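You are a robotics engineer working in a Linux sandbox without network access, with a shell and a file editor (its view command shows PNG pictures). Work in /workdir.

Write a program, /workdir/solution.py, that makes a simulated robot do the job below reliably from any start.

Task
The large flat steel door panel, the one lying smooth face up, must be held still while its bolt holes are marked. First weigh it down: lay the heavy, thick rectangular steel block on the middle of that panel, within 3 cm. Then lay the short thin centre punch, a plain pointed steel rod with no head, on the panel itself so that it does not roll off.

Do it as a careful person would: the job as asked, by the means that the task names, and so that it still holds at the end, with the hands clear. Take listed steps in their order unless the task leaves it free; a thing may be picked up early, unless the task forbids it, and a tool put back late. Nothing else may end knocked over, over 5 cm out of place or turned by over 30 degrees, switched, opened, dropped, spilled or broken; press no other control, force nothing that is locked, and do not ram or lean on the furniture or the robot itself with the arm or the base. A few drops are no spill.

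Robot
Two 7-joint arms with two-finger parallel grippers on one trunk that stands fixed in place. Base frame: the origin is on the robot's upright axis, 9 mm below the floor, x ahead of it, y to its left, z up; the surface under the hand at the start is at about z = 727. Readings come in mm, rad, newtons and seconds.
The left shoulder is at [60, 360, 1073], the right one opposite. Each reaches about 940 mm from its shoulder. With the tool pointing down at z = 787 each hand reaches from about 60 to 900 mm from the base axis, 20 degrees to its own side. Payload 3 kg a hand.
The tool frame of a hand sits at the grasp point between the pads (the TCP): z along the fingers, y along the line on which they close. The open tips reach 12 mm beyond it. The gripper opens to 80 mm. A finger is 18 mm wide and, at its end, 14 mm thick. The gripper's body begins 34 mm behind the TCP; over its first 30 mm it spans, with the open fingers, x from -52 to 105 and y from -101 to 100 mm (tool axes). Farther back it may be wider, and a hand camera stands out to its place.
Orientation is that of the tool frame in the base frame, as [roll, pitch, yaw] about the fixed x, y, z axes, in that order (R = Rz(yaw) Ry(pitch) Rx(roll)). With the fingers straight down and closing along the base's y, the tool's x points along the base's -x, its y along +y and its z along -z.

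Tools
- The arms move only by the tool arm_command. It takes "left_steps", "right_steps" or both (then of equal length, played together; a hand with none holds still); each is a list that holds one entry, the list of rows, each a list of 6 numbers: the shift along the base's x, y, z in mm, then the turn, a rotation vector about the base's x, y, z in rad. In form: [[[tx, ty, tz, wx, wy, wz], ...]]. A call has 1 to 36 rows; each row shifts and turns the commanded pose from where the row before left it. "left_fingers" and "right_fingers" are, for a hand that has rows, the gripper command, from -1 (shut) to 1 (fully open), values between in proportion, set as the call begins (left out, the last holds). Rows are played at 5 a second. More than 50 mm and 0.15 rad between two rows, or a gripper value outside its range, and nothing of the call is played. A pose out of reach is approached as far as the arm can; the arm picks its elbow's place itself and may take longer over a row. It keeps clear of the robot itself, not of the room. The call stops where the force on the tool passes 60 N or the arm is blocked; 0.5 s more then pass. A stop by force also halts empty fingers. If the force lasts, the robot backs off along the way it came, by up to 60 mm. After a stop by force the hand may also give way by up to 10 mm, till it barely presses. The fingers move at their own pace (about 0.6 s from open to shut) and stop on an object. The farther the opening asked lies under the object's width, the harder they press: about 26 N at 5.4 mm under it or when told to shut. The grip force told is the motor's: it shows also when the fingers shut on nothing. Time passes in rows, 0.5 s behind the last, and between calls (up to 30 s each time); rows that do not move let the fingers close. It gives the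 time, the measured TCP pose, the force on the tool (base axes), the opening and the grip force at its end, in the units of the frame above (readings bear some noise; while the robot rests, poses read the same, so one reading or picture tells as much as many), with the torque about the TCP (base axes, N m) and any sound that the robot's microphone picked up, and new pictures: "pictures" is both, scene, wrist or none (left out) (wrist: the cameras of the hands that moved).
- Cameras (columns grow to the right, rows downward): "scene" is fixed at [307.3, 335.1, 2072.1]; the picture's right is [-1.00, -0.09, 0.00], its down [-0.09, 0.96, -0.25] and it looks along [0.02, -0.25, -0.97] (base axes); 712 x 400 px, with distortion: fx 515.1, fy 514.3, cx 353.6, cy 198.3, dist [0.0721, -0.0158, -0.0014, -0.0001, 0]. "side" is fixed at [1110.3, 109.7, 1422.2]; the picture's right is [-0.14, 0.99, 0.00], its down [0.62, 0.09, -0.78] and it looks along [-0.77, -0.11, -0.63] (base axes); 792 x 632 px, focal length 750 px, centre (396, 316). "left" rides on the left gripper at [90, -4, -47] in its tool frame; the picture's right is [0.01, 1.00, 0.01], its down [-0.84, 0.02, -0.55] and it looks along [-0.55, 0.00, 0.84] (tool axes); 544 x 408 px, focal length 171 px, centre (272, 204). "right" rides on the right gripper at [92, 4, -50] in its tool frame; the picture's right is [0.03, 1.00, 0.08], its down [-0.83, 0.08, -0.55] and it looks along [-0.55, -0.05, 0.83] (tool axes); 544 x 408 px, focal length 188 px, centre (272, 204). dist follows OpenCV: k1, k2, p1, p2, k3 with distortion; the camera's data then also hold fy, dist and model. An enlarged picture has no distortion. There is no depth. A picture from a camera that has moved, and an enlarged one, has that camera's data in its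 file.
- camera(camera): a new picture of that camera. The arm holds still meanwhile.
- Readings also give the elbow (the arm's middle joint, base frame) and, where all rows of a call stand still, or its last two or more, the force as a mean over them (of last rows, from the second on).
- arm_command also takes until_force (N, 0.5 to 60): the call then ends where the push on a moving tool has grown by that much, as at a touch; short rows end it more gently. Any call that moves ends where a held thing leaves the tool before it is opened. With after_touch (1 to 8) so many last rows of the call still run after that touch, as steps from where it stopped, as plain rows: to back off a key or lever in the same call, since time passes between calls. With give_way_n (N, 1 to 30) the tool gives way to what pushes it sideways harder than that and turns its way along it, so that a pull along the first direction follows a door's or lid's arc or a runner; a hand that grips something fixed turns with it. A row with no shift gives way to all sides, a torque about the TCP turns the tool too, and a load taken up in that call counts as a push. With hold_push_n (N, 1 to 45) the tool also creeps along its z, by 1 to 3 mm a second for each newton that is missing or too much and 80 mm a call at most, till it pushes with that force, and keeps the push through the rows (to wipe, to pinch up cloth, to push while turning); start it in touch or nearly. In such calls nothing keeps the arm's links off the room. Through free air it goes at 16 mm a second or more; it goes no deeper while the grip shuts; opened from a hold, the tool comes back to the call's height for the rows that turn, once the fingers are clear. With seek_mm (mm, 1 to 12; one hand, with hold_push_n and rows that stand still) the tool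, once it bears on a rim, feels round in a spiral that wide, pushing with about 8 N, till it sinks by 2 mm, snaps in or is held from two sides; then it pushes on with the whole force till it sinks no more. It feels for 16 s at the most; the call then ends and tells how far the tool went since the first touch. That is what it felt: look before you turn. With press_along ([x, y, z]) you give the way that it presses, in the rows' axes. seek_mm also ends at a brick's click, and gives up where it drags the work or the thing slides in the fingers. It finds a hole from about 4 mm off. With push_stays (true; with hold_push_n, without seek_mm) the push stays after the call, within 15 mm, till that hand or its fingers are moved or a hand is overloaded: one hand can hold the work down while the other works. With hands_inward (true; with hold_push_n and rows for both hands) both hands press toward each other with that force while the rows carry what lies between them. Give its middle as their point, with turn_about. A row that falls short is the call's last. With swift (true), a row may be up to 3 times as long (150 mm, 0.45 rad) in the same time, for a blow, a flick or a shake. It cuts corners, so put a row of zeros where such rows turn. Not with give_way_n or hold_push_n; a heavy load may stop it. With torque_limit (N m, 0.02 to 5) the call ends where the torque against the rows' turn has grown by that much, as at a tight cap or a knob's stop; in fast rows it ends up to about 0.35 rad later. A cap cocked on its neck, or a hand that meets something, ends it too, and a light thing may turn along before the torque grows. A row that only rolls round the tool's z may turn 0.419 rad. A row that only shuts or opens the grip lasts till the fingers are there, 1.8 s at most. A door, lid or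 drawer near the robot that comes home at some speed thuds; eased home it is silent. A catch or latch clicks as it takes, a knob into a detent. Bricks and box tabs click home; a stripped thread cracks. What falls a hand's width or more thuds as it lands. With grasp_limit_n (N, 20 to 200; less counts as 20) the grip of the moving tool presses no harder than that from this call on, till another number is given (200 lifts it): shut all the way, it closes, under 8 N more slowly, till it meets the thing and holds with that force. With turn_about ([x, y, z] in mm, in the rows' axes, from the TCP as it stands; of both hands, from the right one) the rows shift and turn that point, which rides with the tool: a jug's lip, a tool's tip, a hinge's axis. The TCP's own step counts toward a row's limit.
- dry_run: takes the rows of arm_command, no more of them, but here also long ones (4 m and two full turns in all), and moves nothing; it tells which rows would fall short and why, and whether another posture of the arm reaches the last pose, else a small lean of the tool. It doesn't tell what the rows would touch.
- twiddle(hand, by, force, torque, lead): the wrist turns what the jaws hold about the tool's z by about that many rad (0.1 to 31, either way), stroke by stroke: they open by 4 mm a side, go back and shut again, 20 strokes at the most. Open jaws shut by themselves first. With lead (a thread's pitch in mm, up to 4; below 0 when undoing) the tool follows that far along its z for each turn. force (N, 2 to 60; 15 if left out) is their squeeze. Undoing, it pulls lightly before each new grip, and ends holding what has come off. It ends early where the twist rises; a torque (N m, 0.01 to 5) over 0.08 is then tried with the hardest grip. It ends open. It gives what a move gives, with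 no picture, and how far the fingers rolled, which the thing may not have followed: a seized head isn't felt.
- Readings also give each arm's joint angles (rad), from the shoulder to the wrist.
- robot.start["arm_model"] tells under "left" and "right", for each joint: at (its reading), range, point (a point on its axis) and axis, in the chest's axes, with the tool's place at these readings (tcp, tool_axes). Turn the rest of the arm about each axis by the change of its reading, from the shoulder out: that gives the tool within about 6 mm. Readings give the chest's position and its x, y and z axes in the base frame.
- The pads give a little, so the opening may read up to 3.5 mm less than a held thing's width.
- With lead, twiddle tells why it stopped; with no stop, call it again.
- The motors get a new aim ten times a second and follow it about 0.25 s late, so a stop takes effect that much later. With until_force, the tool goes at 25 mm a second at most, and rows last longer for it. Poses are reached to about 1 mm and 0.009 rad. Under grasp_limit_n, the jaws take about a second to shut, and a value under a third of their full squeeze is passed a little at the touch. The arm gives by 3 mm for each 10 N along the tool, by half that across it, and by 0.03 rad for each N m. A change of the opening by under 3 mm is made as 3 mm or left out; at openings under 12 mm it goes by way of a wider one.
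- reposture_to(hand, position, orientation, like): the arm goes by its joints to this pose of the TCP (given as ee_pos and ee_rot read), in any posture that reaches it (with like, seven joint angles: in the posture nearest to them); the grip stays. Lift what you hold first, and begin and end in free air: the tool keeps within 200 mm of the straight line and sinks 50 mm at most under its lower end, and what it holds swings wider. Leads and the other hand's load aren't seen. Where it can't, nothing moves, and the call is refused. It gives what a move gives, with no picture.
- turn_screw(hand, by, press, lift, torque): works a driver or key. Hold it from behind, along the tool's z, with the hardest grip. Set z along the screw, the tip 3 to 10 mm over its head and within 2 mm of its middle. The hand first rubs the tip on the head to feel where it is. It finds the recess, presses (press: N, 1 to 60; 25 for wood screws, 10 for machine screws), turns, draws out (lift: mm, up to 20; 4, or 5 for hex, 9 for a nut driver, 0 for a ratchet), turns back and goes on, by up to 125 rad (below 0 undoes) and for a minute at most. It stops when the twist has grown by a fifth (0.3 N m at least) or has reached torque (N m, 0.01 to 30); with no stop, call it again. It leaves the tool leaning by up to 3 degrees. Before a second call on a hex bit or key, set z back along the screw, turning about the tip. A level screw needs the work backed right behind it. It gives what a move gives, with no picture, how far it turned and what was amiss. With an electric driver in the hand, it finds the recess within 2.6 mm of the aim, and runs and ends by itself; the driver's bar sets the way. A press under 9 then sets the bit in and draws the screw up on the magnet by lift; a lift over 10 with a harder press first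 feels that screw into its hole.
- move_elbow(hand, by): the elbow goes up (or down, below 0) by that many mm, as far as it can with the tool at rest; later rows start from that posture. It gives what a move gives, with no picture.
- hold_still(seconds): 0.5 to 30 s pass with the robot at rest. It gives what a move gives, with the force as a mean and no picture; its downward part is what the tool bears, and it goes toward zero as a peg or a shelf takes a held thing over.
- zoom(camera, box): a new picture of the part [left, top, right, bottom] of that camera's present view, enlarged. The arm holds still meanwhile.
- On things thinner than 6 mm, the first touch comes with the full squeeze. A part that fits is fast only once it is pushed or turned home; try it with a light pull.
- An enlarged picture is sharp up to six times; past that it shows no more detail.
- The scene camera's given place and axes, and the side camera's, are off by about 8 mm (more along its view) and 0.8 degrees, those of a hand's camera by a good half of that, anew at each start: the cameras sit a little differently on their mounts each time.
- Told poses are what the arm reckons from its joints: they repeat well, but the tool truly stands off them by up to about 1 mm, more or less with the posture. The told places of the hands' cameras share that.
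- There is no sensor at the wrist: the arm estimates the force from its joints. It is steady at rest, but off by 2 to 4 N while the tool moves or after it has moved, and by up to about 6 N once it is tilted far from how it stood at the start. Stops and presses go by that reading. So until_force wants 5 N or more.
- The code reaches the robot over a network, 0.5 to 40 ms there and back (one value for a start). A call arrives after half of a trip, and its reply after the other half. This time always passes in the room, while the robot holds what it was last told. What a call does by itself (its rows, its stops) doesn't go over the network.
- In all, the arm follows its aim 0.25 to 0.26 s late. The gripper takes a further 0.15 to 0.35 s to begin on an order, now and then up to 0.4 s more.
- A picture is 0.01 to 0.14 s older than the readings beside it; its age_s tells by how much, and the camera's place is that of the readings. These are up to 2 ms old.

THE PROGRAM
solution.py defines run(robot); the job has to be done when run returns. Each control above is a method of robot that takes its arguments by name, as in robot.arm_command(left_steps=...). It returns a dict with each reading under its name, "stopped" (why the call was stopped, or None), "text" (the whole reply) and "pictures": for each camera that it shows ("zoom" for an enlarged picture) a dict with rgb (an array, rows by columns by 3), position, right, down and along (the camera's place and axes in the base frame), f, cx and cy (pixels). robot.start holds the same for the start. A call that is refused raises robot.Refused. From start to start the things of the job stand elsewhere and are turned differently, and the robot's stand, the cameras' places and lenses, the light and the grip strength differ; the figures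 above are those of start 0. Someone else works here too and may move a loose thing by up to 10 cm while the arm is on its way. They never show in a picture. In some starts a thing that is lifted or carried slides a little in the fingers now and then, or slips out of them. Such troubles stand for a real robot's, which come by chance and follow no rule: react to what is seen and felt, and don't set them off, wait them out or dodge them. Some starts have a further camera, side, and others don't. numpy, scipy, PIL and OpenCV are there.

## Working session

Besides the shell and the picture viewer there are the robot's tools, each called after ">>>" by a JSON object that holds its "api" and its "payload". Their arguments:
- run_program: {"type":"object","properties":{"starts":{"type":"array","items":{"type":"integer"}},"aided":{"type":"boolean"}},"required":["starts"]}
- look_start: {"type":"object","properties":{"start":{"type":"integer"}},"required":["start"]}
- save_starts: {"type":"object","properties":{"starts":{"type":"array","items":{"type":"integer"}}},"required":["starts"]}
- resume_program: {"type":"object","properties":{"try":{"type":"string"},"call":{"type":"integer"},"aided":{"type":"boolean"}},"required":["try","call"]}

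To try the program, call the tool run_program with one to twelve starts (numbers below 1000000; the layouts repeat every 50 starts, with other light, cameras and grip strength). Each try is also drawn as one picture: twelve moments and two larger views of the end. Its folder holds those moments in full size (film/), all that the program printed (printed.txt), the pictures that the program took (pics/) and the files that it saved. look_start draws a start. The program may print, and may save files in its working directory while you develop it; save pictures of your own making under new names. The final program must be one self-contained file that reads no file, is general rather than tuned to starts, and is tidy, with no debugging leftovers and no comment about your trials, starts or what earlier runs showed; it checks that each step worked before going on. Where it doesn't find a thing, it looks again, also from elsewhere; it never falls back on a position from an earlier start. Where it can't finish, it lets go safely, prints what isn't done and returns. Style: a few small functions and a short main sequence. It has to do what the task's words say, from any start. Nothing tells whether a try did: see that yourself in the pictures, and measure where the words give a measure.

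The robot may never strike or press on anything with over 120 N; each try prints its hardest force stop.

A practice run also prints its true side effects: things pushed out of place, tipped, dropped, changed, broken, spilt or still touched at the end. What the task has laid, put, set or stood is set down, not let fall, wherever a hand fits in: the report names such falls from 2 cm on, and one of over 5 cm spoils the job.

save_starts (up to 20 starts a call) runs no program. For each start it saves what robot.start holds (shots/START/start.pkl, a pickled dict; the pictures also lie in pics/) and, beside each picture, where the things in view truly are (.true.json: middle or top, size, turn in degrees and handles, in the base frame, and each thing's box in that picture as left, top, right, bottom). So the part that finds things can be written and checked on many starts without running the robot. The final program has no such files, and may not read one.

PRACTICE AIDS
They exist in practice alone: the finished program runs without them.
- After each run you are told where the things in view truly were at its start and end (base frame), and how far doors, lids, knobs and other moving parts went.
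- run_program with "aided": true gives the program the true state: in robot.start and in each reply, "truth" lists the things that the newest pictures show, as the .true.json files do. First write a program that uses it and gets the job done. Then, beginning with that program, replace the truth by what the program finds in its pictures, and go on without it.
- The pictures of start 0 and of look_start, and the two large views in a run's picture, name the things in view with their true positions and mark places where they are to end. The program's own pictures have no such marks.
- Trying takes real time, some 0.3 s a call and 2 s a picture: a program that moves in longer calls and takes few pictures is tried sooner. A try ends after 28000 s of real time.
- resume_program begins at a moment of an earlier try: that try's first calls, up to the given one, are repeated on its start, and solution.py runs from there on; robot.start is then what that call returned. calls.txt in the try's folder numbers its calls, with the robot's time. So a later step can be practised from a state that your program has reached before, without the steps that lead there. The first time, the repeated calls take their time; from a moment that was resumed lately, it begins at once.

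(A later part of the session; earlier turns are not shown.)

```bash
cd /workdir && cat main.py
```

```text
"""Weighs the door panel down with the steel block, then lays the centre punch on the panel.

Everything is found with the hand cameras. Lengths are in mm and places in the base frame.
"""
import itertools
from collections import namedtuple

import cv2
import numpy as np
from scipy.optimize import least_squares
from scipy.spatial.transform import Rotation

Kind = namedtuple("Kind", "name lengths widths heights")
PANEL = Kind("door panel", (420, 610), (235, 365), (26, 38))
BLOCK = Kind("steel block", (110, 162), (44, 68), (21, 33))
PUNCH = Kind("centre punch", (58, 98), (5, 14), (9, 9))

FINGERTIP = 12  # how far the tips reach beyond the TCP
TRAVEL = 170  # height over the bench at which an empty hand travels
TRIES = 6


class Stuck(Exception):
    """The job can't go on."""


class Thing(namedtuple("Thing", "x y yaw length width foot height")):
    """A thing as seen: its middle, the heading of its long side, its size and the level that it lies on."""

    @property
    def xy(self):
        return np.array([self.x, self.y])

    @property
    def top(self):
        return self.foot + self.height

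    def at(self, along, across, z):
        c, s = np.cos(self.yaw), np.sin(self.yaw)
        return np.stack(np.broadcast_arrays(self.x + c * along - s * across, self.y + s * along + c * across, z), -1)

    def shifted(self, along, across):
        x, y, _ = self.at(along, across, 0)
        return self._replace(x=x, y=y)

    def distance(self, other):
        return np.linalg.norm(self.xy - other.xy)

    def margin(self, other):
        """How far the other's middle lies inside this outline."""
        along, across, _ = Rotation.from_euler("z", -self.yaw).apply([*(other.xy - self.xy), 0])
        return min(self.length / 2 - abs(along), self.width / 2 - abs(across))


# Pictures

def corners(xs, ys, zs):
    return list(itertools.product(xs, ys, zs))


class View:
    """A hand camera's picture. `mount` is that camera's correction: a shift and a turn in its own axes."""

    def __init__(self, picture, mount, tcp, tool, opening):
        self.image = np.log(picture["rgb"].astype(np.float32) + 15)
        self.told_place = np.array(picture["position"], float)
        self.told_axes = np.column_stack([picture[k] for k in ("right", "down", "along")])
        self.focal, self.centre = picture["f"], np.array([picture["cx"], picture["cy"]])
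        self.mount = mount
        self.clear = np.ones(self.image.shape[:2], np.uint8)
        pad = opening / 2 - 3
        finger = np.array(corners((-14, 14), (pad, pad + 23), (17,)) + corners((-16, 16), (pad, pad + 39), (-40,)))
        for part in (finger, finger * [1, -1, 1], corners((-40, 32), (-200, 200), (-70, -30))):
            outline = self.project(tcp + tool.apply(part))
            cv2.fillConvexPoly(self.clear, cv2.convexHull(outline.astype(np.int32)), 0)

    def pose(self):
        return (self.told_place + self.told_axes @ self.mount[:3],
                self.told_axes @ Rotation.from_rotvec(self.mount[3:]).as_matrix())

    def project(self, points):
        place, axes = self.pose()
        local = (points - place) @ axes
        return (self.centre + self.focal * local[..., :2] / np.maximum(local[..., 2:], 1)).clip(-9999, 9999)

    def hit(self, pixels, z):
        """Where the rays through these pixels meet the level z."""
        place, axes = self.pose()
        rays = np.column_stack([(pixels - self.centre) / self.focal, np.ones(len(pixels))]) @ axes.T
        return place[:2] + rays[:, :2] * (z - place[2]) / rays[:, 2:]

    def sample(self, points):
        """The log colours at a 2-D array of points, and which of them are well in sight."""
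        pixels = self.project(points).astype(np.float32)
        colours = cv2.remap(self.image, pixels, None, cv2.INTER_LINEAR, borderMode=cv2.BORDER_REPLICATE)
        sight = self.told_place - points
        steep = np.hypot(sight[..., 0], sight[..., 1]) < 1.7 * sight[..., 2] + 100
        return colours, (cv2.remap(self.clear, pixels, None, cv2.INTER_NEAREST) > 0) & steep


def level_grid(centre, reach, z, step):
    """Points of the level z around a centre, indexed [x, y]."""
    xs, ys = (c + np.arange(-r, r + step / 2, step) for c, r in zip(centre, np.broadcast_to(reach, 2)))
    return np.stack(np.broadcast_arrays(xs[:, None], ys[None, :], z), -1).astype(float)


def blur(image, sigma):
    return cv2.GaussianBlur(image, (0, 0), sigma)


def stress_hue(colours):
    """Weighs hue over brightness, which glare and shadows change more."""
    return 3 * colours - 2 * colours.mean(-1, keepdims=True)


def fuse(views, grid, feature):
    """The mean of a feature map over the views that see each grid point."""
    total, count = 0, 0.2
    for view in views:
        colours, seen = view.sample(grid)
        seen = np.atleast_3d(cv2.erode(seen.astype(np.float32), None))
        total, count = total + np.atleast_3d(feature(colours)) * seen, count + seen
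    return (total / count).astype(np.float32).squeeze()


def best_places(maps, grid, turn, scorer):
    """Tries a pattern at all places and headings; gives the best few (x, y, yaw, length, width), well apart."""
    step, size = grid[1, 0, 0] - grid[0, 0, 0], int(np.hypot(*grid.shape[:2]))
    found = []
    for yaw in np.radians(np.arange(0, 180, turn)):
        axes = np.array([[np.cos(yaw), -np.sin(yaw)], [np.sin(yaw), np.cos(yaw)]])
        origin = (np.array(grid.shape[:2]) - 1) / 2 - axes @ [size / 2, size / 2]
        turned = cv2.warpAffine(maps, np.column_stack([axes[::-1, ::-1], origin[::-1]]), (size, size),
                                flags=cv2.INTER_LINEAR | cv2.WARP_INVERSE_MAP)
        for scores, length, width in scorer(turned, yaw):
            cell = np.unravel_index(scores.argmax(), scores.shape)
            xy = grid[0, 0, :2] + step * (origin + axes @ (cell + (size - np.array(scores.shape)) / 2))
            found.append((scores[cell], *xy, yaw, length * step, width * step))
    places = []
    for _, *place in sorted(found, reverse=True):
        if len(places) < 6 and all(np.hypot(place[0] - p[0], place[1] - p[1]) > 25 for p in places):
            places.append(place)
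    return places


# Camera mounts and the bench's height

def match_patches(a, b, grid, search, half=12):
    """Pixel pairs of two views that show the same bit of texture near the grid's level."""
    (flat_a, seen_a), (flat_b, seen_b) = a.sample(grid), b.sample(grid)
    flat_a, flat_b = (np.tanh(12 * (blur(f.mean(2), 0.8) - blur(f.mean(2), 4))) for f in (flat_a, flat_b))
    wide, pairs = half + search, []
    for i, j in itertools.product(*(range(wide, n - wide, half) for n in grid.shape[:2])):
        patch, window = (np.s_[i - r:i + r + 1, j - r:j + r + 1] for r in (half, wide))
        if not (seen_a[patch].all() and seen_b[patch].all()):
            continue
        fit = cv2.matchTemplate(flat_b[window], flat_a[patch], cv2.TM_CCOEFF_NORMED)
        u, v = np.unravel_index(fit.argmax(), fit.shape)
        if fit[u, v] < 0.55 or min(u, v) == 0 or max(u, v) == 2 * search or (fit > 0.85 * fit[u, v]).sum() > 12:
            continue
        fine = [(p - r) / (2 * (p - 2 * q + r)) for p, q, r in (fit[u - 1:u + 2, v], fit[u, v - 1:v + 2])]
        shift = (np.array([u, v]) + fine - search) * (grid[1, 0, 0] - grid[0, 0, 0])
        pairs.append([grid[i, j], grid[i, j] + [*shift, 0]])
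    pairs = np.reshape(pairs, (-1, 2, 3))
    return a.project(pairs[:, 0]), b.project(pairs[:, 1])


def calibrate(views, bench):
    """Corrects the views' common camera mount so that they agree on the bench's texture; gives its height."""
    mount, spread = views[0].mount, np.array([5, 5, 5, 0.01, 0.01, 0.01, 5])
    centre = np.mean([v.told_place[:2] for v in views], 0) + [100, 0]

    def gaps(z):
        return np.vstack([a.hit(in_a, z) - b.hit(in_b, z) for a, b, in_a, in_b in matches])

    def residuals(guess):
        mount[:] = guess[:6]
        return np.r_[gaps(guess[6])[on_bench].ravel(), guess[:6] / spread[:6]]

    for search, limits in ((30, (20, 8, 4)), (6, (4, 2, 1.5))):
        grid = level_grid(centre, (400, 500), bench, 2)
        matches = [(a, b, *match_patches(a, b, grid, search)) for a, b in itertools.combinations(views, 2)]
        levels = bench + np.arange(-4 * search, 4 * search, 2)
        bench = max(levels, key=lambda z: np.exp(-(gaps(z) ** 2).sum(1) / (3 * search)).sum())
        for limit in limits:
            on_bench = np.linalg.norm(gaps(bench), axis=1) < limit
            best = least_squares(residuals, np.r_[mount, bench], x_scale=spread, loss="soft_l1", f_scale=limit / 4).x
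            mount[:], bench = best[:6], best[6]
    if on_bench.sum() < 100:
        mount[:] = 0
        return np.nan
    return bench


# Finding the panel and the block

def misfit(thing, kind):
    """By how many mm a thing's size lies outside the ranges of its kind."""
    sizes = (thing.length, thing.width, thing.height)
    return sum(max(low - size, size - high, 0) for size, (low, high) in zip(sizes, kind[1:]))


def edge_field(colours):
    """Edges as vectors of up to unit length, at twice the angle of their normal."""
    gx, gy = np.gradient(blur(stress_hue(colours), 0.7), axis=(0, 1))
    xx, yy, xy = (gx * gx).sum(2), (gy * gy).sum(2), (gx * gy).sum(2)
    return np.dstack([xx - yy, 2 * xy]) / (xx + yy + 0.012)[..., None]


def edge_contrast(views, box, run=np.linspace(-0.45, 0.45, 24)):
    """How clearly the four top edges and the four bottom edges of a box show in the views."""
    end, side = np.array([[1, -1, 0, 0] * 2, [0, 0, 1, -1] * 2])[..., None]
    along, across = box.length * (end / 2 + abs(side) * run), box.width * (side / 2 + abs(end) * run)
    z = np.repeat([box.top, box.foot], 4)[:, None]
    points = box.at(along, across, z)
    outward = box.at(along + end, across + side, z) - points
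    total, count = 0, 1
    for view in views:
        sight = view.told_place - points
        pixel = outward * np.linalg.norm(sight, axis=2, keepdims=True) / view.focal
        colours, seen = view.sample(np.vstack([points + pixel, points - pixel]))
        change = np.linalg.norm(stress_hue(colours[:8] - colours[8:]).reshape(8, -1, 4, 3).mean(2), axis=2)
        seen = (seen[:8] & seen[8:]).reshape(8, -1, 4).all(2)
        facing = np.r_[np.ones(4), 10 * ((sight * outward).sum(2) / sight[..., 2])[4:, 0]].clip(0, 1)
        total, count = total + facing * (seen * change / (change + 0.5)).sum(1), count + seen.sum(1)
    return (total / count).reshape(2, 4)


def fit_box(views, box, kind):
    """Moves a box onto the edges in the views; gives how much it looks like a plain free box, and the box."""
    def merit(b):
        top, bottom = edge_contrast(views, b)
        return top.sum() + 0.6 * bottom.sum() - 0.2 * misfit(b, kind)

    changes = [lambda b, d: b.shifted(d, 0), lambda b, d: b.shifted(0, d),
               lambda b, d: b._replace(yaw=b.yaw + d / b.length), lambda b, d: b._replace(height=b.height + d / 2)]
    for half in (0.5, -0.5):
        changes += [lambda b, d, s=half: b.shifted(s * d, 0)._replace(length=b.length + d),
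                    lambda b, d, s=half: b.shifted(0, s * d)._replace(width=b.width + d)]
    for reach, change in itertools.product(np.sqrt(box.length) * np.array([0.6, 0.4, 0.15]), changes):
        box = max((change(box, d) for d in sorted(np.linspace(-reach, reach, 11), key=abs)), key=merit)

    sides = edge_contrast(views, box).max(0)
    past_corners = edge_contrast(views, box, np.r_[-0.8:-0.58:12j, 0.58:0.8:12j])[0]
    face = box.at(box.length * np.r_[-0.42:0.42:40j][:, None], box.width * np.r_[-0.36:0.36:14j], box.top)
    clutter = fuse(views, face, lambda colours: np.linalg.norm(edge_field(colours), axis=2))
    return (sides.min() + sides.mean() - clutter.mean()) / 2 - past_corners.mean() - 0.15, box


def find_boxes(views, kind, centre, reach, foot):
    step, height = np.sqrt(kind.widths[0]) / 2.2, np.mean(kind.heights)
    grid = level_grid(centre, np.add(reach, kind.lengths[1] / 2), foot + height, step)
    lengths, widths = (range(round(low / step), round(high / step) + 1, 2) for low, high in (kind.lengths, kind.widths))

    def scorer(field, yaw):
        facing = field @ np.float32([np.cos(2 * yaw), np.sin(2 * yaw)])
        end_sums, side_sums = np.cumsum(facing, 1), np.cumsum(-facing, 0)
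        for n, m in itertools.product(lengths, widths):
            end, side = (end_sums[:, m:] - end_sums[:, :-m]) / m, (side_sums[n:] - side_sums[:-n]) / n
            weakest = np.minimum(np.minimum(end[n:], end[:-n]), np.minimum(side[:, m:], side[:, :-m]))
            yield end[n:] + end[:-n] + side[:, m:] + side[:, :-m] + 3 * weakest, n, m

    places = best_places(fuse(views, grid, edge_field), grid, 16 / step, scorer)
    return [fit_box(views, Thing(*place, foot, height), kind) for place in places]


# Finding the punch

def thin_dark(colours):
    """From 0 to 1: how far each point stands out as part of something thin and dark, its glint included."""
    grey = blur(colours.mean(2), 0.6)
    ground = cv2.medianBlur(np.uint8(grey * 45), 23).astype(np.float32) / 45
    dark = cv2.morphologyEx(np.minimum(grey, ground), cv2.MORPH_OPEN, np.ones((5, 5)))
    depth = cv2.morphologyEx(dark, cv2.MORPH_BLACKHAT, cv2.getStructuringElement(cv2.MORPH_ELLIPSE, (13, 13)))
    return depth ** 2 / (depth ** 2 + 0.2 ** 2)


def fit_rod(views, rod, kind):
    """Moves a rod onto the dark streak under it; gives how much that looks like plain straight steel, and the rod."""
    along, across = 1.5 * np.arange(-52, 53), 1.5 * np.arange(-20, 21)
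    for _ in range(3):
        grid = rod.at(along[:, None], across, rod.foot + rod.height / 2)
        dark = fuse(views, grid, thin_dark)
        streak = dark * (abs(across) < 9)
        level = np.median(streak.max(1)[abs(along) < 25])
        solid = streak.max(1) > level / 2
        body = solid & (np.cumsum(~solid) == np.cumsum(~solid)[len(along) // 2])
        if body.sum() < 10 or level < 0.1:
            return -1, rod
        spine = streak[body] @ across / streak[body].sum(1)
        line, middle = np.polyfit(along[body], spine, 1), along[body].mean()
        width = np.percentile(1.5 * dark[body][:, abs(across) < 15].sum(1) / level, 85)
        rod = rod.shifted(middle, np.polyval(line, middle))
        rod = rod._replace(yaw=rod.yaw + line[0], length=1.5 * body.sum(), width=width)

    core, flank = abs(across) < 2.5, abs(across - 13) < 3

    def redness(colours):
        red = colours[..., 0] - colours[..., 1]
        return red - np.median(red)

    red = fuse(views, grid, redness)[body][:, core].mean()
    lopsided = fuse(views, grid, lambda c: np.linalg.norm(stress_hue(blur(c - c[:, ::-1], 2)), axis=2))
    flaws = 0.2 * spine.std() + 0.5 * lopsided[body][:, flank].mean() + 4 * max(red - 0.08, 0) + 0.05 * misfit(rod, kind)
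    return dark[body][:, core].mean() - flaws - 0.3, rod


def find_rods(views, kind, centre, reach, foot):
    grid = level_grid(centre, np.add(reach, 70), foot + kind.heights[0] / 2, 1.5)

    def scorer(dark, _):
        stub, flank = cv2.blur(dark, (3, 13)), cv2.blur(dark, (5, 41))
        core = np.minimum(np.minimum(np.roll(stub, 13, 0), np.roll(stub, -13, 0)), stub)
        clutter = np.roll(flank, 9, 1) + np.roll(flank, -9, 1) + np.roll(stub, 40, 0) + np.roll(stub, -40, 0)
        yield core - 0.7 * clutter, 50, 6

    places = best_places(fuse(views, grid, thin_dark), grid, 5, scorer)
    return [fit_rod(views, Thing(*place, foot, kind.heights[0]), kind) for place in places]


# The hands

def pointing_down(yaw=0.0, pitch=0.0):
    return Rotation.from_euler("yz", [np.pi + pitch, yaw])


class Hand:
    def __init__(self, robot, side):
        self.robot, self.side, self.sign = robot, side, 1 if side == "left" else -1
        self.mount = np.zeros(6)
        self.read(robot.start)
        self.aim, self.aim_turn = self.place, self.turn

    def read(self, reply):
        self.place = np.array(reply[f"{self.side}_ee_pos"], float)
        self.turn = Rotation.from_euler("xyz", reply[f"{self.side}_ee_rot"])
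        self.opening = reply[f"{self.side}_width"]
        self.holding = self.opening > 2.5 and reply[f"{self.side}_finger_force"] > 5

    def move(self, place, turn=None, step=40, rest=1, **options):
        """Goes straight to a pose in rows of up to `step` mm; tells whether it came through unstopped."""
        turn = self.aim_turn if turn is None else turn
        way = np.r_[place - self.aim, (turn * self.aim_turn.inv()).as_rotvec()]
        count = int(min(max(np.linalg.norm(way[:3]) / step, np.linalg.norm(way[3:]) / 0.13) + 1, 36 - rest))
        rows = [(way / count).tolist()] * count + [[0.0] * 6] * rest
        reply = self.robot.arm_command(**{f"{self.side}_steps": [rows]}, **options)
        self.read(reply)
        arrived = not reply["stopped"] and np.linalg.norm(self.place - place) < 12
        self.aim, self.aim_turn = (np.array(place, float), turn) if arrived else (self.place, self.turn)
        return arrived

    def to_height(self, z, **options):
        return self.move([*self.aim[:2], z], **options)

    def travel(self, place, turn):
        """Goes to a pose without passing lower than both of its ends."""
        if self.aim[2] < place[2] - 130:
            self.to_height(place[2] - 100)
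        self.move(place, turn)

    def set_opening(self, width):
        self.move(self.aim, rest=4, **{f"{self.side}_fingers": float(min(width / 40 - 1, 1))})

    def aligned(self, thing):
        """The tool's turn that closes the fingers across a thing, of the two the easier for the wrist."""
        least = -np.pi / 2 - self.sign * np.pi / 4
        return pointing_down((thing.yaw - least) % np.pi + least)

    def look(self):
        picture = self.robot.camera(camera=self.side)["pictures"][self.side]
        return View(picture, self.mount, self.place, self.turn, self.opening)

    def sweep(self, shift):
        """Views of this hand's half of the bench from several places and angles."""
        views = [self.look()]
        for x, y, z, yaw, pitch in ((450, 200, 50, 0, 0), (560, 420, -30, 1.05, 0.26),
                                    (520, 330, -30, -1.05, -0.17), (520, 480, 20, 0, 0.35)):
            self.move(np.add([x, y, z], shift) * [1, self.sign, 1], pointing_down(self.sign * yaw, pitch))
            views.append(self.look())
        return views


# The bench and what is known of it

class Bench:
    def __init__(self, robot):
        self.hands = [Hand(robot, "right"), Hand(robot, "left")]
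        self.high = np.mean([hand.place[2] for hand in self.hands])
        self.z = None
        self.overview = []
        self.surveys = 0
        self.last = {}
        self.sizes = {kind: kind for kind in (PANEL, BLOCK, PUNCH)}

    def survey(self):
        """Looks over the whole bench, each time from other places; the first good survey measures its height."""
        shift = np.array([(0, 0, 0), (-70, 50, 50), (50, 100, 30)][self.surveys % 3]) + [0, 0, self.high]
        self.surveys += 1
        sweeps = [hand.sweep(shift) for hand in self.hands]
        self.overview = sweeps[0] + sweeps[1]
        if self.z is None:
            heights = [calibrate(views, self.high - 270) for views in sweeps]
            if np.ptp(heights) < 8:
                self.z = np.mean(heights)
            elif self.surveys < 3:
                self.survey()
            else:
                raise Stuck("the bench's height can't be measured")

    def detect(self, views, kind, centre=(560, 0), reach=(320, 800)):
        """The things of a kind that the views show on the bench or on the panel, the likeliest first."""
        finder = find_rods if kind is PUNCH else find_boxes
        found = finder(views, self.sizes[kind], centre, reach, self.z)
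        if kind is not PANEL:
            panel = self.last[PANEL]
            found += finder(views, self.sizes[kind], centre, reach, panel.top)
            found = [(score, thing) for score, thing in found if (panel.margin(thing) > 0) == (thing.foot > self.z)]
        return [thing for score, thing in sorted(found, reverse=True) if score > 0]

    def rise(self, hand):
        if hand.aim[2] < self.z + TRAVEL - 1:
            hand.to_height(self.z + TRAVEL, step=25)

    def park(self, hand):
        place = np.array([450, hand.sign * 520, self.high])
        if np.linalg.norm(hand.aim - place) > 90:
            self.rise(hand)
            hand.move(place, pointing_down())

    def hand_for(self, thing):
        """The nearer hand, with the other one out of its way."""
        hand, other = self.hands if thing.y < 0 else self.hands[::-1]
        self.park(other)
        return hand

    def close_views(self, kind, thing, higher):
        hand = self.hand_for(thing)
        self.rise(hand)
        if kind is PANEL:
            turn, place = pointing_down(), np.array([thing.x - 70, thing.y, thing.top + 280 + higher])
        else:
            turn, place = hand.aligned(thing), np.array([thing.x, thing.y, thing.foot + TRAVEL + higher])
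        views = []
        for offset in (turn.apply([-20, -hand.sign * 60, -20]), 0):
            hand.move(place + offset, turn, **{f"{hand.side}_fingers": 1})
            views.append(hand.look())
        return views

    def guesses(self, kind):
        """Where to look for a thing: where it last was, where the survey shows it, then where new surveys do."""
        if kind in self.last:
            yield self.last[kind]
        else:
            yield from self.detect(self.overview, kind)[:3]
        for _ in range(3):
            for hand in self.hands:
                self.park(hand)
            self.survey()
            yield from self.detect(self.overview, kind)[:3]

    def find(self, kind):
        """Where a thing is now, from a fresh close look."""
        for guess in self.guesses(kind):
            for higher in (0, 70):
                for thing in self.detect(self.close_views(kind, guess, higher), kind, guess.xy, 130 + higher):
                    if kind is BLOCK and kind not in self.last:
                        self.sizes[kind] = Kind(kind.name, *((s - 2, s + 2) for s in (thing.length, thing.width, thing.height)))
                    self.last[kind] = thing
                    return thing
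        raise Stuck(f"the {kind.name} can't be found")


# Handling

def pick_up(bench, hand, kind, thing):
    """Grips a thing across its middle; tells whether it was still there and is now held."""
    opening = thing.width + (24 if kind is PUNCH else 18)
    hand.move([*thing.xy, thing.foot + TRAVEL], hand.aligned(thing))
    hand.to_height(max(thing.top, bench.last[PANEL].top) + FINGERTIP + 8, **{f"{hand.side}_fingers": float(min(opening / 40 - 1, 1))})
    if kind is PUNCH:
        hand.to_height(thing.foot + FINGERTIP - 6, step=2, until_force=7)
    else:
        hand.to_height(thing.foot + FINGERTIP + 3, step=4, until_force=9)
    if hand.place[2] > thing.foot + FINGERTIP + 5:
        return False
    score, now = (fit_rod if kind is PUNCH else fit_box)([hand.look()], thing, bench.sizes[kind])
    hand.set_opening(0)
    return hand.holding and abs(hand.opening - thing.width) < 8


def set_down(hand, lowest, force):
    """Lowers what the hand holds till it rests, then lets go."""
    hand.to_height(lowest, step=1.5, until_force=force)
    hand.set_opening(hand.opening + 16)


def transfer(bench, kind, thing, goal):
    hand = bench.hand_for(thing)
    if pick_up(bench, hand, kind, thing):
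        resting = hand.place[2] - thing.foot + goal.foot
        if hand.to_height(resting + 13, step=10) and hand.holding:
            hand.move([*goal.xy, resting + 13], hand.aligned(goal), step=20)
        bench.last[kind] = goal._replace(x=hand.place[0], y=hand.place[1])
        if hand.holding:
            set_down(hand, resting - 8, 20 if kind is BLOCK else 6)
        else:
            print(f"The {kind.name} slipped out of the fingers.")
    else:
        print(f"The {kind.name} wasn't gripped; looking again.")
        if hand.holding:
            hand.set_opening(hand.opening + 16)
    bench.rise(hand)


def weigh_down(bench):
    for _ in range(TRIES):
        panel, block = bench.find(PANEL), bench.find(BLOCK)
        if block.distance(panel) < 15:
            return
        transfer(bench, BLOCK, block, block._replace(x=panel.x, y=panel.y, yaw=panel.yaw + np.pi / 2, foot=panel.top))
    raise Stuck("the block doesn't come to lie on the panel's middle")


def lay_punch(bench):
    panel = bench.last[PANEL]
    for _ in range(TRIES):
        punch = bench.find(PUNCH)
        if panel.margin(punch) > punch.length / 2 + 15:
            if bench.find(PUNCH).distance(punch) < 4:
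                return
        else:
            spot = min((panel.shifted(side * panel.length / 4, 0) for side in (1, -1)), key=punch.distance)
            transfer(bench, PUNCH, punch, punch._replace(x=spot.x, y=spot.y, yaw=panel.yaw, foot=panel.top))
    raise Stuck("the punch doesn't come to rest on the panel")


def run(robot):
    bench = Bench(robot)
    try:
        bench.survey()
        weigh_down(bench)
        lay_punch(bench)
        weigh_down(bench)
        print("Done.")
    except Stuck as reason:
        print(f"Not done: {reason}.")
    for hand in bench.hands:
        bench.park(hand)
```

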